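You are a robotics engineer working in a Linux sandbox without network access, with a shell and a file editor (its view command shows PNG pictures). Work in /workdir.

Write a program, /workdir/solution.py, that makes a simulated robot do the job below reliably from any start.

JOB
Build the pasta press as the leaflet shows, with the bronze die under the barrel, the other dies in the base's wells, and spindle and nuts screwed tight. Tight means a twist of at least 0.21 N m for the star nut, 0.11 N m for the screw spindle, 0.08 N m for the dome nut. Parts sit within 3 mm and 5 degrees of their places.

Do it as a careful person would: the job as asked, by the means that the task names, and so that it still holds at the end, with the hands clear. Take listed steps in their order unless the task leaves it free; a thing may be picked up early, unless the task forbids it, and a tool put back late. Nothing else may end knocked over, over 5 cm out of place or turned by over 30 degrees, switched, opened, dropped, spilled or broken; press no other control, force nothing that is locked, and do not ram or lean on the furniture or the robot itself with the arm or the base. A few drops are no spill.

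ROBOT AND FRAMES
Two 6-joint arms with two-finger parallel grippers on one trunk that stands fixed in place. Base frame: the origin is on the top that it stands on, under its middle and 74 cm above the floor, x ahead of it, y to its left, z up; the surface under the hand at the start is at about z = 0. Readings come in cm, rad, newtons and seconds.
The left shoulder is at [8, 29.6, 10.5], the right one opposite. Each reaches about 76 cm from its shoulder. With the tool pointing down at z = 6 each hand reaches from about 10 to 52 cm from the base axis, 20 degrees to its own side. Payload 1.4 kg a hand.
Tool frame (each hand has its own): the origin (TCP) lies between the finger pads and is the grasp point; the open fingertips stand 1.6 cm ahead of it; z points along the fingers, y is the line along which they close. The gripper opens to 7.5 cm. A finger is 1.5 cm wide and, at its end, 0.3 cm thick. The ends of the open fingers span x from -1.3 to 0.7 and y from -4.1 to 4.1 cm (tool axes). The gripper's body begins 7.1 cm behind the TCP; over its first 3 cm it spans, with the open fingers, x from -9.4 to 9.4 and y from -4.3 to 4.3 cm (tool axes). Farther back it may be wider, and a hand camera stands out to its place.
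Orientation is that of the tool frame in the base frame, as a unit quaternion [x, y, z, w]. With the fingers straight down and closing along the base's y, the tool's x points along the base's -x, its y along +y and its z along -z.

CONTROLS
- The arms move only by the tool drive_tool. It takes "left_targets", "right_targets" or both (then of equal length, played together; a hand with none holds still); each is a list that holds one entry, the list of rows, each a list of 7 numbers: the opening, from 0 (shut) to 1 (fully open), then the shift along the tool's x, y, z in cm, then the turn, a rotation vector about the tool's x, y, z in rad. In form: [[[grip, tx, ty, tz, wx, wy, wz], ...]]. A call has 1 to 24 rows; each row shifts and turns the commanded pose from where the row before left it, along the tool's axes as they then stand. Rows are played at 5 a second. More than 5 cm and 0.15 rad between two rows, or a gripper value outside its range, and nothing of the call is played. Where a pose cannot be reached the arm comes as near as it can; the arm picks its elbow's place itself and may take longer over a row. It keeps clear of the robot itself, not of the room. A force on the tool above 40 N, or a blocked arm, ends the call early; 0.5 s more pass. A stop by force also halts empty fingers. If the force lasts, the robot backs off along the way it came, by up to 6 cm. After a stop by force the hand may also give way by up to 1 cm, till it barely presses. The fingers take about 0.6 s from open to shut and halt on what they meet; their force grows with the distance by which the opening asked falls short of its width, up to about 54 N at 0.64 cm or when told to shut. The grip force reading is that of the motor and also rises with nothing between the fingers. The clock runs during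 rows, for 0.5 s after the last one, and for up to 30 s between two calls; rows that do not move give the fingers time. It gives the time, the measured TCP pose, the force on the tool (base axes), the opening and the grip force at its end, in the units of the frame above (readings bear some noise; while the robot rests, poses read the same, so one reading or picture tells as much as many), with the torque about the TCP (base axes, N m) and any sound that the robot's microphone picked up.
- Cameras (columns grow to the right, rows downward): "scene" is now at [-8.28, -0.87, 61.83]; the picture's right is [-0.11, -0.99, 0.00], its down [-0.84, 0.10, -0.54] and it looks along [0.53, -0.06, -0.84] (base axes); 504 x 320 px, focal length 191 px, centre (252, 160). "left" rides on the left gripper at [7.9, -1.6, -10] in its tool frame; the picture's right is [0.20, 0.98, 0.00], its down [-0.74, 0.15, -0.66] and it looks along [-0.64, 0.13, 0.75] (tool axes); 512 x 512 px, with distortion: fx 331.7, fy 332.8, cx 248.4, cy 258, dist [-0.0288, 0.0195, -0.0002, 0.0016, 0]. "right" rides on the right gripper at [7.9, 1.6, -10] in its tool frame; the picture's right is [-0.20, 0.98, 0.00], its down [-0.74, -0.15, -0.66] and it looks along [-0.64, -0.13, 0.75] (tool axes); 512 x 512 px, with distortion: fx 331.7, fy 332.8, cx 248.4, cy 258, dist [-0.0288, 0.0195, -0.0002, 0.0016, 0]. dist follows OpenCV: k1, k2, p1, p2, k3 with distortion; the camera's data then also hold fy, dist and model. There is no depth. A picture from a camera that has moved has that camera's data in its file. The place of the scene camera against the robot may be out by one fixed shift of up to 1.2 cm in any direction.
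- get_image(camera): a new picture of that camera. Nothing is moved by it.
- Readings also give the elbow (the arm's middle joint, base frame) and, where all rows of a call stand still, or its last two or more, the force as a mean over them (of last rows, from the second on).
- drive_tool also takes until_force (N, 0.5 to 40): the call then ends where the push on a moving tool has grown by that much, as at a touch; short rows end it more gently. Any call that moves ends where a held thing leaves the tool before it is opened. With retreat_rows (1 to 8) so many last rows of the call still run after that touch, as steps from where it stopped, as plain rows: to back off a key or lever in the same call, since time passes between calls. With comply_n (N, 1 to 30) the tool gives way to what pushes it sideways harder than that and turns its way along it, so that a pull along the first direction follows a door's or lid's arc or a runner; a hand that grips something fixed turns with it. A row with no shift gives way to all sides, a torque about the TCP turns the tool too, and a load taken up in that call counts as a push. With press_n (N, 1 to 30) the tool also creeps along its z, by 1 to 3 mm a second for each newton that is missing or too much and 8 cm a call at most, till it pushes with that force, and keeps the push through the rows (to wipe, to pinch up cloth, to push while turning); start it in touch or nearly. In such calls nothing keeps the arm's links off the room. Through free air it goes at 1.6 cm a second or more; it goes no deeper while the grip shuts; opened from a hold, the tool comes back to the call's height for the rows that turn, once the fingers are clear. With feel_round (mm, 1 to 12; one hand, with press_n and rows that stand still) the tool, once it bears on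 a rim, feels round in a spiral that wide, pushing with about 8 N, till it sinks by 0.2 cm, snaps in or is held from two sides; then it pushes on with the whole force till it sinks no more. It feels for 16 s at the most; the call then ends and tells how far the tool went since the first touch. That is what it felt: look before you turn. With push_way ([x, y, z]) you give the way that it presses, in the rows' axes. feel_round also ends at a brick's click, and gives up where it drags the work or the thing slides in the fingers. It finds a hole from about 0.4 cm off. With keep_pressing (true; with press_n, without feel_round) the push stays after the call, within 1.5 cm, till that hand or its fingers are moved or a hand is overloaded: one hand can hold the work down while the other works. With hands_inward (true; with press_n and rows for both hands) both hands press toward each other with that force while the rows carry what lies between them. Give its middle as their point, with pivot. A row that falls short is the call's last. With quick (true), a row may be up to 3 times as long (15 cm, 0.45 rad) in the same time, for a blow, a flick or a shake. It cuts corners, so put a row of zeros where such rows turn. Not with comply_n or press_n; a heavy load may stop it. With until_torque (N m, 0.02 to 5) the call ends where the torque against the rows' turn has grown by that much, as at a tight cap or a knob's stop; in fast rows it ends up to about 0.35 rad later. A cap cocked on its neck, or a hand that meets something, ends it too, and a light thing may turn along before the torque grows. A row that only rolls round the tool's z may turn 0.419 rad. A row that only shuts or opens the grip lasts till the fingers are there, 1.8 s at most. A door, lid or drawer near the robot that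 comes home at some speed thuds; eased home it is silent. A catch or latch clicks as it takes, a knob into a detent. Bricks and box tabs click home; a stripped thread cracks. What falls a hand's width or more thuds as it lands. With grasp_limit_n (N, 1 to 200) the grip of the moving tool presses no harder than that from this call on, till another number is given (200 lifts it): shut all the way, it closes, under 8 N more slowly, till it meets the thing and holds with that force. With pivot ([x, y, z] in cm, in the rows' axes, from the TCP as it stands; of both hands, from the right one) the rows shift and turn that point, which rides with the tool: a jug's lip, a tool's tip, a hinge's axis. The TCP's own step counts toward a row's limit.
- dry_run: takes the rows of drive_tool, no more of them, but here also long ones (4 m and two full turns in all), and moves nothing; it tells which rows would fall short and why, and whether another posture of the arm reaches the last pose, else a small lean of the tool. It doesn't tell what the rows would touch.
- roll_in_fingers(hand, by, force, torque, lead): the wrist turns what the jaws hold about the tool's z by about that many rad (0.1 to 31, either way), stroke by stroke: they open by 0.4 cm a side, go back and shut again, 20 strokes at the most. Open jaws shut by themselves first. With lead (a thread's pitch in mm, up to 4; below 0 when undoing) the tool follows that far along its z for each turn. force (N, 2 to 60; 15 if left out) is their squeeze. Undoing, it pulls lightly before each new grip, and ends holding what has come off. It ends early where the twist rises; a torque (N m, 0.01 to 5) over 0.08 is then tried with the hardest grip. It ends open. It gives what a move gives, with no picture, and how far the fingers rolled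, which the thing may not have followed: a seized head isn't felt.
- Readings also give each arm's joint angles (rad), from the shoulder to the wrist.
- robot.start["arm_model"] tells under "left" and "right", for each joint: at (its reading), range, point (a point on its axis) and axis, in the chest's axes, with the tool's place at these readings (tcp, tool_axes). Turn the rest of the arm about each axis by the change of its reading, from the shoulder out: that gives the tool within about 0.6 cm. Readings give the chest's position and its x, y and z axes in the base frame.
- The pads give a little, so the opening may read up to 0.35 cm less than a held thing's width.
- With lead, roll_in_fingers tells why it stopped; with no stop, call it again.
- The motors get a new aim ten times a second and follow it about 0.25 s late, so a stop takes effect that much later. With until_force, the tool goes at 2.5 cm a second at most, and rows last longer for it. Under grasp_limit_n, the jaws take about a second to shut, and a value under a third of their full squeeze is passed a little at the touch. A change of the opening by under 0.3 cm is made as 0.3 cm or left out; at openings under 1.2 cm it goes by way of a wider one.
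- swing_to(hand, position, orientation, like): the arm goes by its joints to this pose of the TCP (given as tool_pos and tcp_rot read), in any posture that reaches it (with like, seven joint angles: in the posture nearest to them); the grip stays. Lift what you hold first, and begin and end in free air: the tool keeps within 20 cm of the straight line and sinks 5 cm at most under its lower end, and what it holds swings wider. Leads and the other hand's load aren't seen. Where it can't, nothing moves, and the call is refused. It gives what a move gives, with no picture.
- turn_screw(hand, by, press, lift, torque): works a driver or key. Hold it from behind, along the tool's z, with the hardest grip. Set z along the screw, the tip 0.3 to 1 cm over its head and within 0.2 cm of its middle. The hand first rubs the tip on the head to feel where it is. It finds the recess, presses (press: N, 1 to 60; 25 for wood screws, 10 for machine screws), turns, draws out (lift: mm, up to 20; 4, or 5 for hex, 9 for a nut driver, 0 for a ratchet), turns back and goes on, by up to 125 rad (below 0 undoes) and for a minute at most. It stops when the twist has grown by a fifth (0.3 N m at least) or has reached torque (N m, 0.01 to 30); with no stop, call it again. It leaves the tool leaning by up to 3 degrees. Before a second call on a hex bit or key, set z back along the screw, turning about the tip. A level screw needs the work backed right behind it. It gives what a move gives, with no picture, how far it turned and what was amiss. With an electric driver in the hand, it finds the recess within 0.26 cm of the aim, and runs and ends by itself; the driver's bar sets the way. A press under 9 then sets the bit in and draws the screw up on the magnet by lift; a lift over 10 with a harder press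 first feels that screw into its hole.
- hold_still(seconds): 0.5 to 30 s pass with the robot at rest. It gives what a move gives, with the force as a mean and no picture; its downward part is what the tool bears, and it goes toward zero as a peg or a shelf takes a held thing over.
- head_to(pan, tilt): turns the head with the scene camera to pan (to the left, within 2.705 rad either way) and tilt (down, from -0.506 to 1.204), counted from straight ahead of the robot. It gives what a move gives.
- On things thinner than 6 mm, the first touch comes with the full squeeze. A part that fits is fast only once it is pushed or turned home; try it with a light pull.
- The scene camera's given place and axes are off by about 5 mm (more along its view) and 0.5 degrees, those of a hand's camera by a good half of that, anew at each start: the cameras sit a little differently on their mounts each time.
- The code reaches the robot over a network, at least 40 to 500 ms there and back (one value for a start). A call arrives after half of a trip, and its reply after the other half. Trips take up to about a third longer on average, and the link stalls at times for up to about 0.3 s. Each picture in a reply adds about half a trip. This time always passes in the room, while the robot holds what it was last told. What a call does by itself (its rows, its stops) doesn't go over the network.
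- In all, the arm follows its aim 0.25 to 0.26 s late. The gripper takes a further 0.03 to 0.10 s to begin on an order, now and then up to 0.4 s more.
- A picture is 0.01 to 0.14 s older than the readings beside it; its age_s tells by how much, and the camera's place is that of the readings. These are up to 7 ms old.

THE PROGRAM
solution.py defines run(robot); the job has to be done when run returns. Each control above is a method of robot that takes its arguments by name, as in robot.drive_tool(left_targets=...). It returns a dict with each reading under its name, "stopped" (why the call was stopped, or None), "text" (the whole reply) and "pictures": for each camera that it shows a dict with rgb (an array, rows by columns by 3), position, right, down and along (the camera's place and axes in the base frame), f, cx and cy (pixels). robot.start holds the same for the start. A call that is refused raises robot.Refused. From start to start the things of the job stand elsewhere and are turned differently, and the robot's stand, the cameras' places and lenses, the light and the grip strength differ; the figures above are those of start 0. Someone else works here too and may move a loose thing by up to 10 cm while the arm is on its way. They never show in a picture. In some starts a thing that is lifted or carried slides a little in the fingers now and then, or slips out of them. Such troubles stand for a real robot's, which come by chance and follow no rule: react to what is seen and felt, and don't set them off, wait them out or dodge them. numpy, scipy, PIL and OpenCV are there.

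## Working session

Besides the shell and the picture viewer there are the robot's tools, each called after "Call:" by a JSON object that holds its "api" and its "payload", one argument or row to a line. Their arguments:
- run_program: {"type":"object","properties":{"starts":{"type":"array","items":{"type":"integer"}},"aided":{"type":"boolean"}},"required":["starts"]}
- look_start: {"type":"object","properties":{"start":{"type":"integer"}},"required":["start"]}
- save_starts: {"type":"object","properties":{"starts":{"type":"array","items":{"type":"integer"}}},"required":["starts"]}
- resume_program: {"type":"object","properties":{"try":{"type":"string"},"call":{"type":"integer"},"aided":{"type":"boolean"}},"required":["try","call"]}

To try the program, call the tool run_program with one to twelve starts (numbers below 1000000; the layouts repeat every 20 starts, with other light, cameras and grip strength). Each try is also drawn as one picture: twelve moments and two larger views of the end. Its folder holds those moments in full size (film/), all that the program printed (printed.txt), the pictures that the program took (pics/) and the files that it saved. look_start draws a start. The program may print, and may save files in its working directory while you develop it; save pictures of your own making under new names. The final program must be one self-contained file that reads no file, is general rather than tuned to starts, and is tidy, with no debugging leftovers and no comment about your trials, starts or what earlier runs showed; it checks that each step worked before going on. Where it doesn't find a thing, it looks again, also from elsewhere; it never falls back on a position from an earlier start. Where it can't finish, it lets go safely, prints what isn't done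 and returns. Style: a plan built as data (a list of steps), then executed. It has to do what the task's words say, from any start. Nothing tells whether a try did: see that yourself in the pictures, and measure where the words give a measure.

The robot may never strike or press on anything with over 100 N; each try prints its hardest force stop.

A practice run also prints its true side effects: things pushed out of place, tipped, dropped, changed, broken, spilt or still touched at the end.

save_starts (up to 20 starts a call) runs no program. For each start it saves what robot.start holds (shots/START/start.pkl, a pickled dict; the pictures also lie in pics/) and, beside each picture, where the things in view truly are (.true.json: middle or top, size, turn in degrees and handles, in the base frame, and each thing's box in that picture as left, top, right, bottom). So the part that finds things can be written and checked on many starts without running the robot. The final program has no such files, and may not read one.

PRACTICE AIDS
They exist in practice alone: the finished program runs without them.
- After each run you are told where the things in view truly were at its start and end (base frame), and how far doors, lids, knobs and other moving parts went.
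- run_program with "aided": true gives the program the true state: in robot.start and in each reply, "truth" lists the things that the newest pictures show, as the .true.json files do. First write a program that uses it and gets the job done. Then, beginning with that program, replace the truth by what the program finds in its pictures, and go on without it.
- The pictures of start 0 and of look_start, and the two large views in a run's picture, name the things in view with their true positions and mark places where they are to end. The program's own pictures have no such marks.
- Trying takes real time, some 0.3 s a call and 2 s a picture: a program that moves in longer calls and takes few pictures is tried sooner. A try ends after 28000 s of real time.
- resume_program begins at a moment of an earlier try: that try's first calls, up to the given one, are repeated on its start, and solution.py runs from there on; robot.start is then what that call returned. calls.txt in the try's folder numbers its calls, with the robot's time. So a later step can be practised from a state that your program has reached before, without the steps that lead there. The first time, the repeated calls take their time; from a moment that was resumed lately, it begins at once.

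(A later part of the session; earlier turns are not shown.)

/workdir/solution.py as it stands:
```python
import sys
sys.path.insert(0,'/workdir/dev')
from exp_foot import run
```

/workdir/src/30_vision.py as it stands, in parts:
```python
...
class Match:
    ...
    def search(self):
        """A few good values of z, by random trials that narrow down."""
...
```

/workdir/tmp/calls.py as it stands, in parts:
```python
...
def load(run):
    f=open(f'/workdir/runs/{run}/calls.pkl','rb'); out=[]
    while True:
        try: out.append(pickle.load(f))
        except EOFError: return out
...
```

```bash
cd /workdir && cat src/80_job.py
```

```text
# ---------------------------------------------------------------- handling the parts

HOVER = 0.5  # how far above its entry a part is lined up
SLIP = np.array([0.12, 0.02, 0.12, 0.004, 0.03, 0.004])  # how a part may sit in the fingers, about the pad
SETTLED = np.array([0.07, 0.07, 0.05, 0.005, 0.005, 0.01])  # how a part lies on its seat
AIMS = [ORIGIN, ORIGIN, *0.11 * ring(5)[[0, 2, 4, 1, 3]]]  # at which a part is tried, from the middle of its entry


class Fitter(Scout):
    """Takes parts and puts them in their places."""

    def __init__(self, robot):
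        super().__init__(robot)
        self.planner = Planner(self.world)
        self.grasp = None  # by which a part is held

    def seat(self, step, turn=0.0, height=0.0):
        """The pose of a part at a height above its seat."""
        return self.world.the(step.onto).pose @ shift(*step.seat) @ upright(z=height, yaw=turn)

    def miss(self, step, thing):
        """How far a part is from its seat: sideways, in height, and in tilt."""
        T = inv(self.seat(step)) @ thing.pose
        return norm(T[:2, 3]), T[2, 3], norm(T[:2, 2])

    def height(self, step, thing):
        return self.miss(step, thing)[1]

    def tool(self, step, height, offset=ORIGIN):
        """The pose of the tool that holds its part at a height above the seat."""
        return shift(*offset) @ self.seat(step, self.grasp.turn, height) @ inv(self.grasp.arm.load.relative)

    # Taking and letting go.

    def hover(self, thing, grasp):
        """Brings the open hand over a thing and looks. Tells whether the grasp can still be had."""
        arm, heights, width = grasp.arm, (0, lift_for(thing)), opening(grasp, 0.8)
        low, high = (arm.reach(shift(z=height) @ thing.pose @ grasp.hold) for height in heights)
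        self.go(arm, high, [low], width)
        thing.loosen(standing(thing.kind, 0.1, 0.02, 0))
        self.inspect([arm], thing)
        return self.planner.strain(arm, thing.pose @ grasp.hold, heights, width, self.world.obstacles([thing])) < np.inf

    def take(self, thing, grasp):
        """Comes down on a thing and shuts the fingers. From then on it rides with the hand, midway between them."""
        arm = grasp.arm

        def tool(height):
            return shift(z=height) @ thing.pose @ grasp.hold
        arm.slide(tool(lift_for(thing) - 1))
        arm.slide(tool(1.0))
        arm.confirm()
        self.inspect([arm], thing)
        arm.approach(tool(0), [0.2, 0.2, 0.12])
        arm.confirm()
        arm.set_width(0)
        log('gripped', arm.width, 'off', twist(inv(tool(0)) @ arm.pose))  # DEBUG
        if abs(arm.width - grasp.width) > 0.6:
            self.world.forget(thing)
            raise Trouble(f'the fingers missed the {thing.name}')
        relative = inv(arm.pose) @ thing.pose
        thing.home, thing.thread = (thing.parent, thing.relative), None
        thing.put(arm, shift(y=-(relative @ grasp.hold @ PAD)[1, 3]) @ relative, np.zeros(6))
        arm.load, self.grasp = thing, grasp
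        self.doubt_hold(SLIP + [0, 0.03, 0, 0.01, 0, 0.01])

    def doubt_hold(self, spread=SLIP):
        thing = self.grasp.arm.load
        thing.loosen(lever(inv(thing.relative) @ PAD, ORIGIN) @ np.diag(spread))

    def let_go(self, parent, relative, spread):
        arm, width = self.grasp.arm, opening(self.grasp, 0.4)
        arm.load.put(parent, relative, spread)
        arm.load = self.grasp = None
        arm.set_width(width)

    def set_down(self, spot):
        """Stands the held thing on the table."""
        arm, thing = self.grasp.arm, self.grasp.arm.load

        def tool(height):
            return shift(z=height) @ spot @ inv(thing.relative)
        self.go(arm, arm.reach(tool(3)), [arm.reach(tool(0))])
        self.doubt_hold()
        self.glance([arm], thing)
        arm.slide(tool(0.8))
        arm.slide(tool(-0.1), step=0.3)
        self.let_go(None, upright(*thing.pose[:2, 3], 0, yaw_of(thing.pose)), standing(thing.kind, 0.2, 0.03 * thing.kind.fold))
        self.inspect([arm], thing)

    def candidates(self, step):
        """The parts that a step may use: one that is at the press already, or else the loose ones."""
        loose = [thing for thing in self.world.things if thing.name == step.part and not thing.mounted]
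        return [thing for thing in loose if thing.root.name == 'base'] or loose

    def fetch(self, step):
        """Ends with a part of this step in a hand that can put it in place."""
        for _ in range(6):
            _, thing, grasp, spot = self.planner.choose(step, self.candidates(step), self.seat(step))
            log('grasp', grasp.arm.name, grasp.cost, grasp.tilt, spot is not None)  # DEBUG
            if not self.hover(thing, grasp):
                continue
            lift, at_press = lift_for(thing), thing.root.name == 'base'
            self.take(thing, grasp)
            if not at_press:
                grasp.arm.lift(lift, step=0.8)
            if spot is None:
                return
            self.set_down(spot @ upright(yaw=grasp.turn))
        raise Trouble(f'no hand gets hold of the {step.part}')

    # Fitting.

    def post_watcher(self, step, readings):
        """Brings the other hand to where it sees the part and its entry from the side. Returns the hands that look."""
        world, arm = self.world, self.grasp.arm
        watcher, skin = arm.partner, arm.load.kind.skin[arm.load.kind.skin[:, 2] < 2.5]
        points = apply(self.seat(step, self.grasp.turn, step.entry + HOVER),
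                       np.concatenate([skin, skin[skin[:, 2] < 0.1] - [0, 0, HOVER + 0.3]]))
        middle = points.mean(0)
        own = (arm.chain(readings[0])[0] @ arm.camera.relative)[:3, 3] - middle

        def merit(eye):
            ray = eye - middle
            across = norm(np.cross(own / norm(own), ray / norm(ray)))
            return across ** 2 / norm(ray) * np.exp(-3 * (ray[2] / norm(ray) - 0.35) ** 2)
        for ranges in ((18, 30), (22, 42)):
            with suppress(Blocked):
                post = world.vantage(watcher, points, ranges, merit, [arm.load, world.the(step.onto)], readings,
                                     lambda eye: arm.hides(points, eye, readings[0]))
                world.travel(watcher, post, FULL_WIDTH)
                return [arm, watcher]
        log('no watcher')  # DEBUG
        return [arm]

    def line_up(self, step, eyes, offset):
        """Brings the held part to just above its entry."""
        arm, thing, height = self.grasp.arm, self.grasp.arm.load, step.entry + HOVER
        self.doubt_hold()
        self.inspect(eyes, thing)
        for _ in range(3):
            if self.miss(step, thing)[2] > 0.04:
                arm.slide(self.tool(step, height + 1, offset), step=0.5)
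            arm.approach(self.tool(step, height, offset), [0.08, 0.08, 0.2])
            self.inspect(eyes, thing)
            miss = twist(inv(shift(*offset) @ self.seat(step, self.grasp.turn, height)) @ thing.pose)
            log('miss', miss)  # DEBUG
            if norm(miss[:2]) < 0.1 and norm(miss[3:5]) < 0.02 and (thing.kind.fold != 2 or abs(miss[5]) < 0.01):
                break

    def guided(self, step):
        """Whether the held part has gone onto or into its guide."""
        aside, height, _ = self.miss(step, self.grasp.arm.load)
        if height < step.entry - 0.55:
            return aside < 2
        return aside < 0.15 and height < ((step.short + step.entry) / 2 if step.pitch else step.short + 0.28)

    def present(self, step):
        """Carries the held part to its entry and starts it there. Returns the hands that look at it."""
        arm, thing, turn = self.grasp.arm, self.grasp.arm.load, self.grasp.turn
        busy = [arm.reach(self.tool(step, height)) for height in step.heights[::-1]]
        if step.pitch:
            busy += [arm.solve(self.seat(step, turn - size, step.short) @ inv(thing.relative)) for size in (0.5, 1.0)]
        busy = [q for q in busy if q is not None]
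        self.go(arm, busy[0], busy)
        eyes = self.post_watcher(step, busy)
        depth = max(step.entry - 0.9, step.end)
        for offset in AIMS:
            self.line_up(step, eyes, offset)
            arm.lift(depth - self.height(step, thing), step=0.25)
            log('in', self.height(step, thing) - depth)  # DEBUG
            if self.height(step, thing) > max(depth + 0.25, step.short + 0.1):
                arm.wiggle(0.25)
                log('wiggled', self.height(step, thing) - depth)  # DEBUG
            self.doubt_hold()
            self.inspect(eyes, thing)
            log('seen', twist(inv(self.seat(step, turn, depth)) @ thing.pose))  # DEBUG
            if self.guided(step):
                return eyes
        raise Trouble(f'the {thing.name} does not go in')

    def lower(self, step):
        """Slides the held part down its guide, to where it is let go or its thread takes."""
        arm, thing = self.grasp.arm, self.grasp.arm.load
        if arm.adrift:  # a stop has left it cocked
            arm.slide(self.tool(step, self.height(step, thing) + 0.2) @ shift(z=-0.2), step=0.3)
            arm.realign()
        if self.height(step, thing) > step.end + 1.1:
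            top, bottom = (self.tool(step, height) @ shift(z=-step.draw)
                           for height in (self.height(step, thing) - 0.5, step.end + 0.6))
            arm.follow(arm.line(0.6, top, bottom), until_force=15)
        if self.height(step, thing) > step.end + 0.2:
            arm.slide(self.tool(step, step.end), step=0.3)
        if self.height(step, thing) > step.short + 0.4:
            arm.wiggle(0.2)
        log('down', twist(inv(self.seat(step, self.grasp.turn, step.short)) @ thing.pose))  # DEBUG
        if self.height(step, thing) > step.short + 0.7:
            raise Trouble(f'the {thing.name} sticks on its way down')

    def seated(self, step, thing):
        aside, height, tilt = self.miss(step, thing)
        return aside < 0.27 and abs(height) < 0.3 and tilt < 0.075

    def mount(self, step, thing):
        """Notes that a part is in its place for good."""
        place = inv(self.world.the(step.onto).pose) @ thing.pose
        thing.put(self.world.the(step.onto), upright(*place[:2, 3], step.seat[2], yaw_of(place)),
                  standing(thing.kind, 0.04, 0.005))
        thing.mounted = True
        self.world.the('base').loosen(standing(KINDS['base'], 0.03, 0.003, 0))

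    def bring(self, step):
        """Ends with a part held at the end of its guide. Returns the hands that look at it."""
        if not self.grasp:
            self.fetch(step)
        eyes = [self.grasp.arm] if self.guided(step) else self.present(step)
        self.lower(step)
        return eyes

    def insert(self, step):
        """Does a step without a thread."""
        placed = [thing for thing in self.candidates(step) if not self.grasp and self.seated(step, thing)]
        if not placed:
            eyes = self.bring(step)
            arm, placed = self.grasp.arm, [self.grasp.arm.load]
            in_place = self.world.the(step.onto), shift(*step.seat) @ upright(yaw=self.grasp.turn), SETTLED
            self.let_go(*in_place)
            self.world.back_off(arm)
            self.inspect(eyes, placed[0])
            log('check', np.array(self.miss(step, placed[0])))  # DEBUG
            if not self.seated(step, placed[0]):
                placed[0].put(*in_place)
                self.world.forget(placed[0])  # so that it is looked at afresh, from elsewhere
                raise Trouble(f'the {step.part} does not seem to sit right')
        self.mount(step, placed[0])


# ---------------------------------------------------------------- screwing

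SWIFT, BRISK, GENTLE = 0.32, 0.25, 0.1  # turns for each row


def eased(count):
    """Shares of a way, up to 1, for a move that takes count rows at full speed, but starts and ends gently."""
    steps = np.array([0.5] + [1] * int(count) + [0.5])
    return np.cumsum(steps) / steps.sum()


class Screwer(Fitter):
    """Turns threaded parts by strokes: the whole hand swings round the thread's axis."""

    def arc(self, step, stroke, height, turns):
        """The joint readings for some turns of a stroke."""
        return [stroke.arm.reach(self.seat(step, turn, height) @ stroke.hold) for turn in turns]

    def turned(self, step, stroke):
        """How far the hand has come in a stroke."""
        middle = self.seat(step, stroke.start - stroke.size / 2)
        return stroke.size / 2 - yaw_of(inv(middle) @ stroke.arm.pose @ inv(stroke.hold))

    def twist_felt(self, step, arm):
        """The twist about the thread's axis as last read, with the arm's own friction."""
        return arm.torque[2] + np.cross((arm.pose - self.seat(step))[:3, 3] / 100, arm.force)[2]

    def swing_back(self, step, stroke, height):
        """Swings the open fingers back past the start of a stroke and up to it, so that the arm has no slack."""
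        arm, size = stroke.arm, self.turned(step, stroke) + RUN_UP
        turns = np.append(RUN_UP - size * (1 - eased(abs(size) / SWIFT)), RUN_UP * np.array([1, 0.5, 0]))
        path = [arm.goal] + self.arc(step, stroke, height, stroke.start + turns)
        arm.follow(path, [stroke.opening / FULL_WIDTH] * len(path), quick=True)
        arm.trim = arm.trim + 0.6 * (arm.goal - arm.q)

    def seize(self, thing, arm):
        """Shuts the fingers on a part that stands on its thread."""
        arm.follow([arm.goal], [0.0])
        if arm.width > thing.kind.grips[0].width + 0.4:
            arm.set_width(0)
        if abs(arm.width - thing.kind.grips[0].width) > 0.7:
            self.world.forget(thing)
            raise Trouble(f'the fingers missed the {thing.name}')

    def twist_on(self, step, stroke, height, brisk):
        """Turns the part in the fingers through a stroke. Tells whether its twist ended that."""
        turns = stroke.start - stroke.size * eased(stroke.size / (BRISK if brisk else GENTLE))
        try:
            stroke.arm.follow(self.arc(step, stroke, height, turns), quick=bool(brisk),
                              until_torque=0.36 if brisk else 0.24)
        except Halted:
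            return True
        return False

    def tighten(self, step, stroke, height, idle):
        """Turns on by little steps till the twist is well over tight, or stays over it while the fingers slip.

        Tells whether it came to that.
        """
        done, spare = self.turned(step, stroke), [0.0] * 4
        for turn in np.arange(done + 0.02, min(done + 0.6, stroke.size + OVERRUN), 0.02):
            if turn > done + 0.3 and max(spare[-2:]) < 0:
                break
            stroke.arm.follow(self.arc(step, stroke, height, [stroke.start - turn] * 2))
            spare.append(self.twist_felt(step, stroke.arm) - idle - step.tight)
            log('   more', np.degrees(self.turned(step, stroke) - done), self.twist_felt(step, stroke.arm), idle)  # DEBUG
            if spare[-1] > 0.14 and spare[-2] > 0 or min(spare[-4:]) > 0.07:
                return True
        return False

    def reckon(self, step, thing, stroke):
        """Notes how far a stroke has brought a part down its thread."""
        turned = self.turned(step, stroke)
        thing.thread -= step.advance(turned)
        thing.put(self.world.the(step.onto), shift(*step.seat) @ upright(z=max(thing.thread, 0), yaw=stroke.start - turned),
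                  standing(thing.kind, 0.03, 0.3, 0.08))

    def start_thread(self, step):
        """Sets a part on its thread and turns it as far as the hand that has brought it can. Returns part and hand."""
        eyes = self.bring(step)
        arm, thing = self.grasp.arm, self.grasp.arm.load
        stroke = Stroke(arm, inv(thing.relative), 0.0, self.grasp.turn, min(self.grasp.swing, 1.0))
        self.twist_on(step, stroke, step.end, brisk=False)
        self.let_go(None, thing.pose, np.zeros(6))
        thing.thread = step.short
        self.reckon(step, thing, stroke)
        self.inspect(eyes, thing)
        log('started', np.array(self.miss(step, thing)))  # DEBUG
        return thing, arm

    def run_down(self, step, thing, stroke):
        """Screws a part on, stroke by stroke; some may be lost to slipping. Tells whether it got tight."""
        world, arm, frictions, lead = self.world, stroke.arm, [0.12], step.advance(stroke.size)
        for count in range(int((2 * max(thing.thread, 0) + 3 * step.pitch) / lead)):
            height = max(thing.thread, 0)
            if arm.adrift or count % 6 == 0:
                arm.set_width(stroke.opening)
            if arm.adrift:
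                arm.realign()
            if count % 6 == 0:
                world.study([world.look(arm)], [other for other in world.near(thing.middle, 9) if other is not thing])
            self.swing_back(step, stroke, height)
            self.seize(thing, arm)
            stopped = self.twist_on(step, stroke, height, brisk=height > lead + 0.3 * step.pitch)
            log('   turned', count, stopped, np.degrees(self.turned(step, stroke)), thing.thread, self.twist_felt(step, arm), arm.width)  # DEBUG
            frictions += [] if stopped else [self.twist_felt(step, arm)]
            tight = stopped and self.tighten(step, stroke, height, np.clip(np.median(frictions), 0.08, 0.25))
            self.reckon(step, thing, stroke)
            if tight:
                return True
        return False

    def screw(self, step):
        """Does a step with a thread."""
        begun = [thing for thing in self.candidates(step) if thing.thread is not None and thing.root.name == 'base']
        thing, arm = (begun[0], None) if begun else self.start_thread(step)
        stroke = self.planner.stroke(thing, self.seat(step), (0, step.short), arm)
        log('stroke', stroke.arm.name, np.degrees(np.arccos(-stroke.hold[2, 2])), np.degrees(stroke.size), stroke.opening)  # DEBUG
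        busy = self.arc(step, stroke, max(thing.thread, 0), stroke.start - np.linspace(0, stroke.size, 6))
        self.go(stroke.arm, busy[0], busy, stroke.opening)
        tight = self.run_down(step, thing, stroke)
        stroke.arm.set_width(stroke.opening)
        self.world.back_off(stroke.arm)
        self.glance([stroke.arm], thing)
        log('check', np.array(self.miss(step, thing)), thing.thread)  # DEBUG
        height = self.height(step, thing)
        if not tight:
            thing.thread = height if height < step.short - 0.15 else None  # or it has never caught the thread
            raise Trouble(f'the {thing.name} does not get tight')
        if height > 0.35:
            raise Trouble(f'the {thing.name} binds before it is down')
        self.mount(step, thing)


# ---------------------------------------------------------------- the whole job

TRIES = 6


class Job(Screwer):
    """Carries out steps, and sets right what goes wrong in them."""

    def persist(self, task, action, remedy=lambda failures: None):
        """Does something, and after each failure a remedy and the same again."""
        for failures in range(TRIES):
            try:
                if failures:
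                    remedy(failures)
                return action()
            except (Trouble, self.world.robot.Refused) as trouble:
                print(f'{task}: {trouble}')
                log('TROUBLE', trouble)  # DEBUG
                self.planner.blame()
        raise Trouble(f'{task} failed {TRIES} times')

    def begin(self):
        for arm in self.world.arms:
            with suppress(Halted):
                arm.rise()
        self.persist('finding the parts', self.survey)

    def do(self, step):
        action = self.screw if step.pitch else self.insert
        self.persist(f'fitting the {step.part}', lambda: action(step), lambda failures: self.recover(step, failures))

    def free_fingers(self, step):
        """Opens fingers that are shut on nothing or on a part of the press, and takes note of a part that has fallen."""
        if self.grasp:
            arm, thing = self.grasp.arm, self.grasp.arm.load
            arm.set_width(0)
            if arm.width < self.grasp.width - 0.7:
                self.let_go(*self.landing(step, thing), standing(thing.kind, 0.2))
                thing.lost = True
        for arm in self.world.arms:
            if arm.grip == 0 and not arm.load:
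                arm.set_width(min(arm.width + 1.6, FULL_WIDTH))

    def landing(self, step, thing):
        """The parent and the pose that a part most likely has once it has fallen from where it was held."""
        parent, relative = thing.home
        if self.miss(step, thing)[0] < 0.6:
            height = step.short if step.pitch else 0.0
            return self.world.the(step.onto), shift(*step.seat) @ upright(z=height, yaw=self.grasp.turn)
        if parent and norm((parent.pose @ relative - thing.pose)[:2, 3]) < 2:
            return parent, relative
        return None, upright(*thing.pose[:2, 3], 0, yaw_of(thing.pose))

    def recover(self, step, failures):
        """Makes ready for another try: looks at everything anew, and gives up a hold that has not served."""
        self.free_fingers(step)
        if self.grasp and self.guided(step):
            return
        if not self.grasp and failures > 1:
            for thing in self.candidates(step):
                self.peer(thing.middle)
        self.search()
        if self.grasp and failures > 1 and self.grasp.arm.load.kind.stands:
            self.set_down(self.planner.spot_for(self.grasp))

    def withdraw(self, step):
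        """Lets go of whatever is held and takes the hands away."""
        self.free_fingers(step)
        if self.grasp and self.guided(step):
            self.let_go(*self.landing(step, self.grasp.arm.load), np.zeros(6))
        elif self.grasp:
            self.set_down(self.planner.spot_for(self.grasp))
        self.park_both()


def run(robot):
    job, done = Job(robot), 0
    try:
        job.begin()
        for step in PLAN:
            log('STEP', done, step.part)  # DEBUG
            job.do(step)
            done += 1
        print('The press is built.')
    except Trouble as trouble:
        print(f'Stopped, as {trouble}. Not done:', ', '.join(step.part for step in PLAN[done:]))
    try:
        job.persist('taking the hands away', lambda: job.withdraw(PLAN[min(done, len(PLAN) - 1)]))
    except Trouble:
        print('The hands are not clear.')
```

```bash
cd /workdir && cat dev/exp_foot.py tmp/t_guard.py; ls runs | tail -12; ls runs/038*; cat tmp/foot3.py
```

```text
"""survey, then fetch the nut that is nearest to an arm's foot"""
from rig import *
import dataclasses
def run(robot):
    R[0]=rob=Rob(robot); job=Job(rob); rob.job=job
    try:
        job.begin(); save(job,0)
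        nuts=sorted([t for t in job.world.things if t.name in('star nut','dome nut')],key=lambda t:min(norm((t.pose-a.foot)[:2,3]) for a in job.world.arms))
        nut=nuts[0]; log('NUT',nut.name,nut.pose[:3,3])
        step=PLAN[14] if nut.name=='star nut' else dataclasses.replace(PLAN[17],onto='base',seat=(0,0,25.85))
        name=nut.name; other=[t for t in nuts if t.name==name and t is not nut]
        job.candidates=lambda step:[t for t in job.world.things if t.name==name and t not in other]
        def remedy(f):
            save(job,1)
            if f>2: raise KeyboardInterrupt
            job.recover(step,f)
        job.persist('fetch',lambda: job.grasp or job.fetch(step),remedy); save(job,2)
        print('held',job.grasp.arm.name,job.grasp.arm.width)
    except KeyboardInterrupt: print('gave up')
    except Exception: log(traceback.format_exc()[-1200:]); print('CRASH',traceback.format_exc()[-300:])
    print('real',round(time.time()-rob.t0),'cpu',round(time.process_time()))
from looks import *
def parts(side,q,width):
    balls=np.vstack([np.insert(np.vstack(jaws(HULL_POINTS,width)),3,0,1),HAND_BALLS*[1,side,1,1]]); T=chain(side,q)[0]; B=carry(T,balls)
    foot=shift(6,-30*side); sh=foot@upright(yaw=side*q[0]); out=[]
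    for frame,solid in zip((foot,sh,sh@pose(ry(q[1]),(2,0,10.5))),GUARDS):
        d=distance(solid,apply(inv(frame),B[:,:3]))-B[:,3]; k=d.argmin(); out.append(f'{d[k]:.2f}@{balls[k,:3].round(0)}')
    return out
for run,N in (('038_start503',41),('038_start523',28)):
    C=calls(run); rd=lambda r,h:pose(Rotation.from_quat(r[h+'_tcp_rot']).as_matrix(),r[h+'_tool_pos']); h='left'; cmd=rd(C[0][2],h)
    for nm,kw,r,n in C[1:]:
        if nm=='swing_to' and kw['hand']==h: cmd=pose(Rotation.from_quat(kw['orientation']).as_matrix(),kw['position'])
        for k,row in enumerate(kw.get(h+'_targets',[[]])[0]):
            cmd=cmd@pose(Rotation.from_rotvec(row[4:]).as_matrix(),row[1:4]); q=joints_for(-1,cmd)
            if n==N and k>6: print(k+1,cmd[:3,3].round(1),q.round(2),round(row[0]*7.5,1),parts(-1,q,row[0]*7.5))
        if n==N: print(r['text'][:900]); print(parts(-1,joints_for(-1,rd(r,h)),r['left_grip_width']))
036_start503
036_start513
036_start517
036_start519
037_start503
037_start523
037_start528
037_start537
038_start503
038_start523
038_start528
038_start537
runs/038_start503:
calls.pkl
calls.txt
film
film.png
log.txt
looks.pkl
pics
printed.txt
solution.py
st

runs/038_start523:
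calls.pkl
calls.txt
film
film.png
log.txt
looks.pkl
pics
printed.txt
solution.py
st

runs/038_start528:
calls.pkl
calls.txt
film
film.png
log.txt
looks.pkl
pics
printed.txt
solution.py
st

runs/038_start537:
calls.pkl
calls.txt
film
film.png
log.txt
looks.pkl
pics
printed.txt
solution.py
st
from looks import *
import re
from scipy.optimize import least_squares
class Rb: pass
rb=Rb(); rb.start=calls('028')[0][2]; w=World(rb); D=[]
for name,own,p,u,az,tilt,width,text,oq in pickle.load(open('../runs/028_start140/probe.pkl','rb')):
    a=w.arms[name=='right']; m=re.search(r'\(row (\d+): ([^;]*); short by ([\d.]+)',text)
    if not m: continue
    row,why,short=int(m[1]),m[2],float(m[3]); r=17-(row-8)+short
    if row<=9 or 'meet' not in why: continue
    T=aim(p+r*u,az,tilt); q=joints_for(a.side,T); a.mount.relative=a.foot; a.offsets.values=-SAG
    fine=np.vstack([(FINGER_POINTS+[0,width/2,0])*[1,s,1] for s in BOTH]+[RAIL_POINTS]); fine=carry(T,np.insert(fine,3,0,1))
    balls=np.vstack([a.link_balls(q)[1][8:],fine]); o=a if own else w.other(a)
    D.append(dict(body='body' in why,own=own,balls=balls,p=p*[1,1,0],T=T,side=o.side,oq=oq,q=q,short=short,width=width,name=name))
if __name__=='__main__':
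  B=[d for d in D if d['body']]
  def gap(x,d):
    g=distance(box(x[0],x[1],-5,x[2],x=x[4]),d['balls'][:,:3]-d['p'])-d['balls'][:,3]; return g
  for sel in (B,):
    r=least_squares(lambda x:[gap(x,d).min()-x[3] for d in sel],[3.7,10,7,2,0],loss='soft_l1',f_scale=.3); print(r.x,np.std(r.fun))
    for d,f in sorted(zip(sel,r.fun),key=lambda t:t[1]):
        k=np.argmin(gap(r.x,d)); print('%.1f'%f,d['name'][0],d['own'],d['short'],(d['balls'][k,:3]-d['p']).round(1),apply(inv(d['T']),d['balls'][k,:3]).round(1),d['width'])
```

```bash
cd /workdir && ls dev; cat dev/rig.py | head -80; cd tmp && python3 t_guard.py; grep -l dry_run ../dev/*.py
```

```text
__pycache__
body.py
bundle.py
cfg.json
collect.py
draw.py
exp40.py
exp41.py
exp_calib.py
exp_fine.py
exp_foot.py
exp_lag.py
exp_nut.py
exp_sp.py
fake.py
full.py
harness.py
keys.json
kin.py
kin0.py
layouts
monte.py
oracle.py
plans.py
plans2.py
press.py
probe.py
probe2.py
replay.py
rig.py
shapes0.py
shapes1.py
shapes2.py
steps.py
truth.py
vis.py
"""development rig: call counting, overlays, state pickles"""
import press, pickle, time, os, json, traceback
from press import *
np.set_printoptions(precision=2,suppress=True,linewidth=170)
NAME={'press base':'base','brass washer':'washer','crosshead bar':'crosshead','brass barrel':'barrel','nylon piston':'piston','hand wheel':'wheel','screw spindle':'spindle'}
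def tpose(t):
    T=upright(*t['centre'][:2],t['foot_top_z'][0],np.radians(t['yaw']+90))
    return T@shift(x=3) if t['name']=='press base' else T
def lean(r):
    return {**r,'pictures':{c:{k:v for k,v in p.items() if k!='rgb'} for c,p in r.get('pictures',{}).items()}}
class Rob:
    def __init__(s,robot,n=0):
        s._r=robot; s.start=robot.start; s.Refused=robot.Refused; s.n=n; s.t=robot.start.get('t',0); s.last=robot.start; s.f=open('calls.pkl','wb'); s.t0=time.time(); s.known={}; s.truth=[]; s.job=None
        pickle.dump(('start',{},robot.start,n),s.f); s.watch(robot.start)
    def watch(s,r):
        if not r.get('truth'): return
        s.truth=r['truth']; held={a.load.name for a in s.job.world.arms if a.load} if s.job else ()
        for t in r['truth']:
            name=NAME.get(t['name'],t['name']); old=s.known.setdefault(name,[]); now=np.array(t['centre']+[t['tilt']/20]); most=2 if name in('short pillar','long pillar','washer','star nut') else 1
            d=[norm(now-o) for o in old]
            if len(old)<most and min(d,default=9)>1.5: old.append(now); continue
            k=int(np.argmin(d))
            if d[k]>.45:
                if len(old)==2:
                    rest=[np.array(u['centre']+[u['tilt']/20]) for u in r['truth'] if u['name']==t['name'] and u is not t]
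                    if rest and norm(rest[0]-old[k])<.45: k=1-k
                if name not in held and R[0]: log('    truth',name,old[k][:3],'->',now[:3],'tilt',t['tilt'])
                old[k]=now
    def __getattr__(s,name):
        if name.startswith('_'): raise AttributeError(name)
        f=getattr(s._r,name)
        def call(**k):
            t0=time.time(); r=f(**k); r['real']=time.time()-t0; s.n+=1; s.t=r.get('t',s.t)
            if 't' in r: s.last=r
            s.watch(r)
            pickle.dump((name,k,lean(r),s.n),s.f); s.f.flush()
            if r.get('stopped'): log('STOPPED',r['stopped'])
            for key in r:
                if 'sound' in key or 'heard' in key or 'out of reach' in key: log('NOTE',key,r[key])
            return r
        return call
R=[None]
def fmt(a):
    if isinstance(a,(float,np.floating)): return f'{a:.2f}'
    if isinstance(a,np.ndarray) and a.shape==(6,): return '['+' '.join(f'{10*x:.1f}' for x in a[:3])+' mm '+' '.join(f'{np.degrees(x):.1f}' for x in a[3:])+' deg]'
    return str(a)
LOGF=[None]
def log(*a):
    if LOGF[0] is None: LOGF[0]=open('log.txt','w')
    print(f'{R[0].n:4d} {R[0].t:6.1f}',*[fmt(x) for x in a],file=LOGF[0],flush=True)
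press.log=log
_study=World.study; _view=View.__init__
def view_init(v,picture,camera): _view(v,picture,camera); v.n=R[0].n if R[0] else 0
View.__init__=view_init
def study(w,views,things,suspect=None):
    before={t:t.middle-views[0].eye for t in things}
    sh=_study(w,views,things,suspect)
    cams=[next((a.name for a in w.arms if a.camera is view.camera),'scene') for view in views]
    log('   look',*cams,'; '.join(f'{t.name} {s:.2f} d{10*norm(t.middle-views[0].camera.pose[:3,3]-before[t]):.1f}' for t,s in sh.items() if s is not None))
    rob=w.robot; w.robot=None; pairs=[a.pairs for a in w.arms]
    for a in w.arms: a.robot=None; a.pairs=[]
    with open('looks.pkl','ab') as f:
        cov=w.belief.covariance; poses=[view.camera.pose for view in views]; w.belief.covariance=None
        for cam,view,T in zip(cams,views,poses): pickle.dump((view.n,cam,T,w,[sh.get(t) for t in w.things]),f)
    w.belief.covariance=cov; w.robot=rob
    for a,p in zip(w.arms,pairs): a.robot=rob; a.pairs=p
    return sh
World.study=study
def set_robot(job,robot):
    job.world.robot=robot
    for a in job.world.arms: a.robot=robot
def save(job,tag):
    rob=job.world.robot; set_robot(job,None); os.makedirs('st',exist_ok=True)
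    pickle.dump((job,tag),open(f'st/{rob.n}.pkl','wb')); set_robot(job,rob); log('SAVED',tag,'real',round(time.time()-rob.t0),'cpu',round(time.process_time()))
def true_place(rob,name,near):
    """the true pose of a thing in the true base's frame, nearest to a place in that frame"""
    b=[t for t in rob.truth if t['name']=='press base']
    ts=[t for t in rob.truth if NAME.get(t['name'],t['name'])==name]
    if b and ts: rob.base=tpose(b[0])
    if not ts or not hasattr(rob,'base'): return None
8 [ 8.5 43.1 12.1] [-0.95 -0.32  2.17  1.48  1.7  -0.93] 4.8 ['4.14@[-1. -3.  2.]', '6.41@[ 1. -3.  1.]', '3.99@[ 1. -3.  2.]']
9 [ 9.4 42.3 12. ] [-0.86 -0.32  2.17  1.48  1.7  -0.86] 4.8 ['4.01@[-1. -2.  2.]', '5.98@[ 1. -3.  1.]', '3.43@[ 1. -3.  2.]']
10 [10.2 41.6 11.9] [-0.79 -0.32  2.18  1.49  1.69 -0.8 ] 4.8 ['4.02@[-1. -2.  2.]', '5.64@[ 1. -3.  1.]', '2.98@[ 1. -3.  2.]']
11 [10.8 40.9 11.8] [-0.72 -0.31  2.18  1.49  1.69 -0.75] 4.8 ['4.08@[-0. -2.  2.]', '5.34@[ 1. -3.  1.]', '2.61@[ 1. -3.  2.]']
12 [11.3 40.2 11.8] [-0.66 -0.31  2.19  1.49  1.69 -0.71] 4.8 ['4.12@[ 0. -2.  2.]', '5.08@[ 1. -3.  2.]', '2.32@[ 1. -3.  2.]']
13 [11.7 39.6 11.7] [-0.61 -0.31  2.19  1.5   1.68 -0.66] 4.8 ['4.16@[ 1. -2.  2.]', '4.85@[ 1. -3.  2.]', '2.09@[ 1. -3.  2.]']
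14 [12.1 39.  11.7] [-0.56 -0.31  2.2   1.5   1.68 -0.63] 4.8 ['4.20@[ 1. -2.  2.]', '4.65@[ 1. -3.  2.]', '1.89@[ 1. -3.  2.]']
15 [12.4 38.5 11.6] [-0.52 -0.31  2.2   1.5   1.68 -0.59] 4.8 ['4.24@[ 1. -2.  2.]', '4.47@[ 1. -3.  2.]', '1.70@[ 1. -3.  2.]']
16 [12.6 38.  11.6] [-0.48 -0.31  2.2   1.5   1.68 -0.56] 4.8 ['4.28@[ 1. -2.  2.]', '4.32@[ 1. -3.  2.]', '1.54@[ 1. -3.  2.]']
17 [12.8 37.6 11.6] [-0.44 -0.31  2.21  1.51  1.68 -0.53] 4.8 ['4.32@[ 1. -3.  2.]', '4.18@[ 1. -3.  2.]', '1.41@[ 1. -3.  2.]']
18 [12.9 37.2 11.5] [-0.41 -0.31  2.21  1.51  1.68 -0.51] 4.8 ['4.34@[ 1. -3.  2.]', '4.08@[ 1. -3.  2.]', '1.30@[ 1. -3.  2.]']
19 [13.2 37.8 10.9] [-0.4  -0.3   2.23  1.47  1.71 -0.5 ] 4.8 ['3.89@[ 1. -3.  2.]', '4.55@[ 1. -3.  2.]', '1.56@[ 1. -3.  2.]']
20 [13.  37.8 10.4] [-0.4  -0.29  2.25  1.45  1.71 -0.49] 4.8 ['3.34@[ 1. -3.  2.]', '4.38@[ 1. -3.  2.]', '1.27@[ 1. -3.  2.]']
21 [12.9 37.8 10. ] [-0.4  -0.28  2.26  1.43  1.72 -0.49] 4.8 ['2.97@[ 1. -3.  2.]', '4.28@[ 1. -3.  2.]', '1.09@[ 1. -3.  2.]']
22 [12.8 37.8  9.6] [-0.4  -0.27  2.28  1.42  1.72 -0.49] 4.8 ['2.64@[ 1. -3.  2.]', '4.17@[ 1. -3.  2.]', '0.92@[ 1. -3.  2.]']
23 [12.7 37.8  9.3] [-0.39 -0.26  2.29  1.41  1.73 -0.49] 4.8 ['2.35@[ 1. -3.  2.]', '4.08@[ 1. -3.  2.]', '0.84@[ 1. -3.  2.]']
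24 [12.6 37.8  9. ] [-0.39 -0.26  2.3   1.4   1.73 -0.48] 4.8 ['2.08@[ 1. -3.  2.]', '4.00@[ 1. -3.  2.]', '0.87@[ 1. -3.  2.]']
t: 144.3
left_tool_pos: [12.8, 39.02, 11.7]
left_tcp_rot: [0.047, 0.991, -0.012, -0.125]
left_force: [0.4, 2.4, 2.6]
left_wrist_torque: [0.06, -0.04, -0.08]
left_grip_width: 4.88
left_grip_force: 0.1
left_joint angles: [-0.525, -0.307, 0.0, 2.187, 1.487, 1.686, -0.607]
left_elbow: [0.8, 27.01, 35.71]
left hand out of reach, approached as far as the arm can: row 16 (row 16: the arm would meet the robot's body; short by 0.5 cm and 0.017 rad)
right_tool_pos: [16.61, 22.44, 14.56]
right_tcp_rot: [-0.296, 0.88, 0.364, -0.068]
right_force: [1.1, 0.5, 1.3]
right_wrist_torque: [0.0, -0.08, 0.0]
right_grip_width: 7.51
right_grip_force: 0.1
right_joint angles: [1.155, 0.78, 0.0, 0.862, 0.979, 0.99, 0.665]
right_elbow: [14.32, -11.2, 29.31]
left joints allow a turn about the tool's z of: [0.349, -2.094]
chest position: [0.03, 0.01, 10.52]
chest axes: [[1.0, 0.0, 0.0], [0.0, 1.0, 0.0], [0.0, 0.0, 1.
['4.45@[ 1. -3.  2.]', '5.15@[ 1. -3.  2.]', '2.36@[ 1. -3.  2.]']
8 [17.5 39.1 15. ] [-0.53 -0.42  2.04  1.41  1.6  -0.38] 4.8 ['10.08@[1. 2. 2.]', '10.51@[ 1. -3.  2.]', '3.25@[  9.  -2. -11.]']
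9 [16.7 38.8 14.2] [-0.51 -0.4   2.07  1.43  1.62 -0.4 ] 4.8 ['8.97@[1. 2. 2.]', '9.37@[ 1. -3.  2.]', '2.83@[  9.  -2. -11.]']
10 [16.  38.5 13.4] [-0.49 -0.38  2.1   1.44  1.63 -0.43] 4.8 ['7.89@[1. 2. 2.]', '8.24@[ 1. -3.  2.]', '2.48@[  9.  -2. -11.]']
11 [14.6 38.  12.4] [-0.46 -0.35  2.15  1.47  1.66 -0.47] 4.8 ['6.08@[ 1. -3.  2.]', '6.41@[ 1. -3.  2.]', '2.08@[  9.  -2. -11.]']
12 [13.4 37.7 11.8] [-0.43 -0.33  2.19  1.49  1.68 -0.5 ] 4.8 ['4.80@[ 1. -3.  2.]', '4.94@[ 1. -3.  2.]', '1.93@[  9.  -2. -11.]']
13 [12.7 37.5 11.4] [-0.41 -0.31  2.22  1.5   1.69 -0.52] 4.8 ['4.09@[ 1. -3.  2.]', '4.02@[ 1. -3.  2.]', '1.19@[ 1. -3.  2.]']
14 [13.1 37.7 10.6] [-0.41 -0.3   2.24  1.45  1.7  -0.49] 4.8 ['3.55@[ 1. -3.  2.]', '4.45@[ 1. -3.  2.]', '1.35@[ 1. -3.  2.]']
15 [12.9 37.7 10.1] [-0.41 -0.29  2.26  1.44  1.71 -0.49] 4.8 ['3.11@[ 1. -3.  2.]', '4.31@[ 1. -3.  2.]', '1.12@[ 1. -3.  2.]']
16 [12.8 37.7  9.7] [-0.41 -0.28  2.27  1.43  1.71 -0.49] 4.8 ['2.77@[ 1. -3.  2.]', '4.21@[ 1. -3.  2.]', '0.95@[ 1. -3.  2.]']
17 [12.7 37.7  9.4] [-0.4  -0.28  2.28  1.42  1.72 -0.48] 4.8 ['2.48@[ 1. -3.  2.]', '4.11@[ 1. -3.  2.]', '0.84@[ 1. -3.  2.]']
18 [12.6 37.7  9.1] [-0.4  -0.27  2.3   1.4   1.72 -0.48] 4.8 ['2.20@[ 1. -3.  2.]', '4.02@[ 1. -3.  2.]', '0.84@[ 1. -3.  2.]']
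19 [12.6 37.8  8.8] [-0.4  -0.26  2.31  1.39  1.73 -0.48] 4.8 ['1.95@[ 1. -3.  2.]', '3.95@[ 1. -3.  2.]', '0.80@[ 1. -3.  1.]']
20 [12.5 37.8  8.5] [-0.4  -0.25  2.32  1.38  1.73 -0.47] 4.8 ['1.72@[ 1. -3.  2.]', '3.86@[ 1. -3.  2.]', '0.75@[ 1. -3.  1.]']
21 [12.4 37.8  8.2] [-0.4  -0.24  2.33  1.37  1.74 -0.47] 4.8 ['1.50@[ 1. -3.  2.]', '3.76@[ 1. -3.  2.]', '0.73@[  9.  -2. -11.]']
22 [12.3 37.8  7.9] [-0.4  -0.23  2.34  1.36  1.74 -0.47] 4.8 ['1.36@[ 1. -3.  2.]', '3.69@[ 1. -3.  2.]', '0.65@[  9.  -2. -11.]']
23 [12.2 37.8  7.6] [-0.4  -0.23  2.35  1.35  1.74 -0.47] 4.8 ['1.26@[ 1. -3.  2.]', '3.61@[ 1. -3.  2.]', '0.57@[  9.  -2. -11.]']
24 [12.2 37.8  7.4] [-0.4  -0.22  2.36  1.34  1.75 -0.47] 4.8 ['1.19@[ 1. -3.  2.]', '3.54@[ 1. -3.  2.]', '0.51@[  9.  -2. -11.]']
t: 119.4
left_tool_pos: [13.59, 37.86, 11.75]
left_tcp_rot: [0.037, 0.993, 0.001, -0.108]
left_force: [-0.2, 0.4, 2.0]
left_wrist_torque: [0.0, -0.1, 0.09]
left_grip_width: 4.9
left_grip_force: 0.1
left_joint angles: [-0.443, -0.335, 0.0, 2.19, 1.477, 1.674, -0.51]
left_elbow: [-0.02, 27.1, 35.4]
left hand out of reach, approached as far as the arm can: row 13 (row 13: the arm would meet the robot's body; short by 0.5 cm and 0.035 rad)
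right_tool_pos: [21.97, -42.07, 25.91]
right_tcp_rot: [0.245, 0.907, -0.087, 0.331]
right_force: [1.0, 0.3, 1.6]
right_wrist_torque: [-0.05, 0.11, 0.0]
right_grip_width: 7.5
right_grip_force: 0.1
right_joint angles: [-0.721, -0.579, 0.0, 1.773, 1.26, 1.443, -0.148]
right_elbow: [-3.41, -21.8, 32.61]
left joints allow a turn about the tool's z of: [0.524, -2.094]
chest position: [0.01, -0.0, 10.5]
chest axes: [[1.0, 0.0, 0.0], [0.0, 1.0, 0.0], [0.0, 0.0, 1.
['4.85@[ 1. -3.  2.]', '5.20@[ 1. -3.  2.]', '2.06@[  9.  -2. -11.]']
../dev/probe.py
../dev/probe2.py
```

```bash
cd /workdir && python3 - <<'E'
import pickle,re,collections
D=pickle.load(open('runs/028_start140/probe.pkl','rb'))
c=collections.Counter()
for name,own,p,u,az,tilt,width,text,oq in D:
    m=re.search(r'\(row (\d+): ([^;]*); short by ([\d.]+)',text)
    c[(own,m[2] if m else None)]+=1
print(c); print(D[0][-2]); print(D[5][-2])
E
cat runs/028_start140/solution.py; cat tmp/why.py; grep -v "approach\|option\|sight\|look\|slack" runs/038_start503/log.txt | tail -20
```

```text
Counter({(False, 'the arm would meet the other arm'): 73, (False, "the arm would meet the robot's body"): 63, (True, "the arm would meet the robot's body"): 34})
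left hand would fall short: row 17, 18, 19, 20, 21 (row 17: the arm would meet the other arm; short by 0.6 cm and 0.0 rad; no clear posture reaches the last pose from here)
right hand would fall short: row 13, 14, 15, 16, 17, 18, 19, 20, 21 (row 13: the arm would meet the other arm; short by 0.4 cm and 0.0 rad; no clear posture reaches the last pose from here)
import sys
sys.path.insert(0,'/workdir/dev')
from probe import run
import sys,pickle
sys.path.insert(0,'/workdir/dev')
import press
from press import *
np.set_printoptions(precision=2,suppress=True,linewidth=170)
job,tag=pickle.load(open('/workdir/runs/035_start406/st/522.pkl','rb'))
w=job.world; P=job.planner; kind=KINDS['star nut']; w.bounds[:]=0; obst=w.obstacles(w.things); arm=w.arms[0]
x,y=map(float,sys.argv[1:3]); rows=[]
for tilt in range(-50,51,5):
    for az in range(0,360,5):
        tool=upright(x,y,0,np.radians(az))@hold_for(kind,tilt,Grip(2.9)); res=[]
        for h in (0,2,5):
            q=arm.solve(shift(z=h)@tool)
            if q is None: break
            b=arm.body(q,4.5,False); res.append([leeway(q),b.gaps(obst).min(),b.elbow_room,guard_room(arm.side,q,4.5,arm.partner.rest)]); q0=q if h==0 else q0
        else:
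            r=np.array(res); m=r.min(0); rows.append((min(10*(m[0]-.06),m[1]-.03,m[2]-.5,m[3]+.3),tilt,az,r[0],m,q0))
rows.sort(key=lambda r:-r[0])
for r in rows[:22]: print(f'{r[0]:.2f} tilt {r[1]} az {r[2]} low',r[3],'all',r[4],'q',r[5])
    ~~~~~~^^^^^^^^^^
  File "/workdir/dev/exp_foot.py", line 14, in remedy
    save(job,1)
    ~~~~^^^^^^^
  File "/workdir/dev/rig.py", line 74, in save
    pickle.dump((job,tag),open(f'st/{rob.n}.pkl','wb')); set_robot(job,rob); log('SAVED',tag,'real',round(time.time()-rob.t0),'cpu',round(time.process_time()))
    ~~~~~~~~~~~^^^^^^^^^^^^^^^^^^^^^^^^^^^^^^^^^^^^^^^^
AttributeError: Can't get local object 'run.<locals>.<lambda>'

During handling of the above exception, another exception occurred:

Traceback (most recent call last):
  File "/workdir/dev/exp_foot.py", line 17, in run
    job.persist('fetch',lambda: job.grasp or job.fetch(step),remedy); save(job,2)
    ~~~~~~~~~~~^^^^^^^^^^^^^^^^^^^^^^^^^^^^^^^^^^^^^^^^^^^^^^^^^^^^^
  File "/workdir/dev/press.py", line 2288, in persist
    except (Trouble, self.world.robot.Refused) as trouble:
                     ^^^^^^^^^^^^^^^^^^^^^^^^
AttributeError: 'NoneType' object has no attribute 'Refused'
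```

```bash
cd /workdir && cat dev/probe.py; cat src/10_geometry.py | sed -n 1,218p
```

```text
from rig import *
def run(robot):
    rob=R[0]=Rob(robot); job=Job(rob); rob.job=job; w=job.world; out=[]
    for a in w.arms: a.rise()
    job.park_both(); rng=np.random.default_rng(1); k=0
    while k<170:
        a=w.arms[k%2]; own=k%5==4; foot=(a if own else w.other(a)).foot[:3,3]*[1,1,0]
        ang=np.radians(rng.uniform(-100,100) if own else rng.uniform(-10,75))*(a.side if own else -a.side); u=rz(ang)[:,0]
        z=rng.choice([1,1,2,4,4,7,9,12]); p=foot+[0,0,z]; tilt=rng.choice([0,10,20] if own else [10,20,30,40,45,50])
        d=p+10*u-a.foot[:3,3]; az=np.degrees(np.arctan2(d[1],d[0]))+rng.uniform(-90,90)*(1 if own else .5)
        Ts=[aim(p+r*u,az,tilt) for r in (17,7,4)]; qs=[joints_for(a.side,T) for T in Ts]
        if min(leeway(q) for q in qs[:2])<.05: continue
        width=rng.choice([3.5,4.1,5.5,6.4]); at=a.command; rows=[]
        for T in [chain(a.side,q)[0] for q in np.linspace(a.goal,qs[0],9)[1:]]+[aim(p+r*u,az,tilt) for r in np.arange(16,3,-1)]:
            rows.append([width/7.5]+twist(inv(at)@T).tolist()); at=T
        try: r=robot.dry_run(**{a.name+'_targets':[rows]})
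        except robot.Refused as e: r={'text':str(e)}
        if k<3: print(r['text'][:700])
        out.append((a.name,own,p,u,az,tilt,width,r['text'],w.other(a).q)); k+=1
    pickle.dump(out,open('probe.pkl','wb'))
"""Builds the pasta press of the leaflet with two arms and their cameras.

Every part is a model of simple solids whose edges are fitted to the pictures.
One Kalman filter holds the places of the parts and the errors of arms and
cameras. PLAN lists the leaflet's steps; Job carries them out and checks each.
Lengths are in cm and angles in rad, save where a name or text says degrees.
"""
from collections import namedtuple
from contextlib import suppress
from dataclasses import dataclass
from functools import cached_property
from itertools import islice, permutations

import cv2
import numpy as np
from scipy.sparse.csgraph import dijkstra
from scipy.spatial import ConvexHull
from scipy.spatial.distance import cdist
from scipy.spatial.transform import Rotation


class Trouble(Exception):
    """Something did not go as it should."""


class Blocked(Trouble):
    """There is no free way for an arm."""


class Halted(Trouble):
    """The robot ended a move early."""
log = print  # DEBUG


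# ---------------------------------------------------------------- poses

def rx(angle):
    c, s = np.cos(angle), np.sin(angle)
    return np.array([[1, 0, 0], [0, c, -s], [0, s, c]])


def ry(angle):
    c, s = np.cos(angle), np.sin(angle)
    return np.array([[c, 0, s], [0, 1, 0], [-s, 0, c]])


def rz(angle):
    c, s = np.cos(angle), np.sin(angle)
    return np.array([[c, -s, 0], [s, c, 0], [0, 0, 1]])


def pose(rotation, point):
    T = np.eye(4)
    T[:3, :3], T[:3, 3] = rotation, point
    return T


def shift(x=0.0, y=0.0, z=0.0):
    return pose(np.eye(3), (x, y, z))


def upright(x=0.0, y=0.0, z=0.0, yaw=0.0):
    return pose(rz(yaw), (x, y, z))


def yaw_of(T):
    return np.arctan2(T[1, 0] - T[0, 1], T[0, 0] + T[1, 1])


def inv(T):
    return pose(T[:3, :3].T, -T[:3, :3].T @ T[:3, 3])


def apply(T, points):
    return np.asarray(points) @ T[:3, :3].T + T[:3, 3]


def norm(vectors):
    return np.sqrt(np.einsum('...i,...i', vectors, vectors))


def skew(vectors):
    """The matrices that take the cross product with these vectors."""
    return np.cross(np.eye(3), np.asarray(vectors)[..., None, :])


def nudge(T, move, pivot):
    """T after a shift and a turn about pivot, both along the world's axes."""
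    turn = Rotation.from_rotvec(move[3:]).as_matrix()
    return pose(turn @ T[:3, :3], turn @ (T[:3, 3] - pivot) + pivot + move[:3])


def twist(T):
    """The shift and the rotation vector of a pose."""
    return np.concatenate([T[:3, 3], Rotation.from_matrix(T[:3, :3]).as_rotvec()])


def lever(T, point):
    """Turns a small move along the axes of T into the move of a point that rides with T."""
    J = np.kron(np.eye(2), T[:3, :3])
    J[:3, 3:] = -skew(point - T[:3, 3]) @ T[:3, :3]
    return J


DOWN = np.diag([-1.0, 1.0, -1.0])


def aim(point, azimuth, tilt):
    """A tool pose whose fingers close on the level and lean forward from straight down (degrees)."""
    return pose(rz(np.radians(azimuth)) @ ry(-np.radians(tilt)) @ DOWN, point)


# ---------------------------------------------------------------- solids

# Upright solids. A box has half-sides a and b; the round forms have an outer
# radius a and an inner radius b. A mark is only a circle drawn on a top face.
Solid = namedtuple('Solid', 'form x y a b z0 z1')


def box(a, b, z0, z1, x=0.0, y=0.0):
    return Solid('box', x, y, a, b, z0, z1)


def tube(radius, z0, z1, bore=0.0, x=0.0, y=0.0, form='tube'):
    return Solid(form, x, y, radius, bore, z0, z1)


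def mark(radius, z, x=0.0, y=0.0):
    return Solid('mark', x, y, radius, 0.0, z, z)


def distance(solid, points):
    """Signed distance of points from a solid."""
    x, y, z = points[..., 0] - solid.x, points[..., 1] - solid.y, points[..., 2]
    if solid.form == 'box':
        x, y = np.abs(x) - solid.a, np.abs(y) - solid.b
        side = np.hypot(np.maximum(x, 0), np.maximum(y, 0)) + np.minimum(np.maximum(x, y), 0)
    else:
        r = np.hypot(x, y)
        side = np.maximum(r - solid.a, solid.b - r) if solid.b else r - solid.a
    end = np.maximum(solid.z0 - z, z - solid.z1)
    return np.hypot(np.maximum(side, 0), np.maximum(end, 0)) + np.minimum(np.maximum(side, end), 0)


class Obstacles:
    """Many upright solids, each given with a pose, whose distances are reckoned at one go."""

    def __init__(self, placed):
        rows = []
        for T, s in placed:
            x, y, z = apply(T, [s.x, s.y, 0])
            sides = (s.a, s.b, 0, -np.inf) if s.form == 'box' else (0, 0, s.a, s.b or -np.inf)
            rows.append((x, y, np.cos(yaw_of(T)), np.sin(yaw_of(T)), *sides, z + s.z0, z + s.z1))
        self.table = np.array(rows, np.float32).T[:, :, None]

    def gaps(self, balls, which=slice(None)):
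        """The distance of each solid (rows) from each ball (columns: x, y, z and radius)."""
        x, y, cos, sin, a, b, radius, bore, z0, z1 = self.table[:, which]
        u, v, z, margin = balls.T.astype(np.float32)
        u, v = np.abs(cos * (u - x) + sin * (v - y)) - a, np.abs(cos * (v - y) - sin * (u - x)) - b
        out = np.sqrt(np.maximum(u, 0) ** 2 + np.maximum(v, 0) ** 2)
        side = np.maximum(out - radius + np.minimum(np.maximum(u, v), 0), bore - out)
        end = np.maximum(z0 - z, z - z1)
        inside = np.minimum(np.maximum(side, end), 0)
        return np.sqrt(np.maximum(side, 0) ** 2 + np.maximum(end, 0) ** 2) + inside - margin


def hides(solid, points, eye, shrink=0.02):
    """Which points a solid hides from an eye."""
    way = eye - points
    way[np.abs(way) < 1e-9] = 1e-9
    start = points - [solid.x, solid.y, 0]

    def slab(axis, low, high):
        s, t = (low - start[:, axis]) / way[:, axis], (high - start[:, axis]) / way[:, axis]
        return np.minimum(s, t), np.maximum(s, t)

    def cylinder(radius):
        a, b = (way[:, :2] ** 2).sum(1), (start[:, :2] * way[:, :2]).sum(1)
        root = np.sqrt(np.maximum(b * b - a * ((start[:, :2] ** 2).sum(1) - radius ** 2), 0))
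        return (-b - root) / a, (-b + root) / a

    a, b = solid.a - shrink, solid.b - shrink
    enter, leave = slab(2, solid.z0 + shrink, solid.z1 - shrink)
    for s, t in [(0, 1)] + ([slab(0, -a, a), slab(1, -b, b)] if solid.form == 'box' else [cylinder(a)]):
        enter, leave = np.maximum(enter, s), np.minimum(leave, t)
    if solid.form == 'box' or not solid.b:
        return enter < leave
    s, t = cylinder(solid.b + shrink)
    return (enter < leave) & ((s > enter) | (t < leave))


def lattice(corners, step):
    """Points over the faces of a block, given by its corners as a 2 x 2 x 2 x 3 array."""
    counts = [int(np.ceil(norm(np.diff(corners, axis=k)).max() / step)) + 1 for k in range(3)]
    grid = np.stack(np.meshgrid(*[np.linspace(0, 1, n) for n in counts]), -1).reshape(-1, 3)
    grid = grid[((grid == 0) | (grid == 1)).any(1)]
    weights = np.stack([1 - grid, grid], 2)
    return np.einsum('ni,nj,nk,ijkc->nc', weights[:, 0], weights[:, 1], weights[:, 2], corners)


def ring(count):
    """Unit vectors evenly round the z axis."""
    angles = np.arange(count) * 2 * np.pi / count
    return np.column_stack([np.cos(angles), np.sin(angles), 0 * angles])


def skin(shape):
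    """Points about a centimetre apart over the sides of a shape."""
    points = []
    for s in shape:
        if s.form == 'box':
            corners = [[[[s.x + a, s.y + b, z] for a in (-s.a, s.a)] for b in (-s.b, s.b)] for z in (s.z0, s.z1)]
            points.append(lattice(np.array(corners), 1.5))
        elif s.form != 'mark':
            for z in np.linspace(s.z0, s.z1, 2 + int((s.z1 - s.z0) / 1.5)):
                points.append(ring(4 + int(4 * s.a)) * s.a + [s.x, s.y, z])
    return np.concatenate(points)
```

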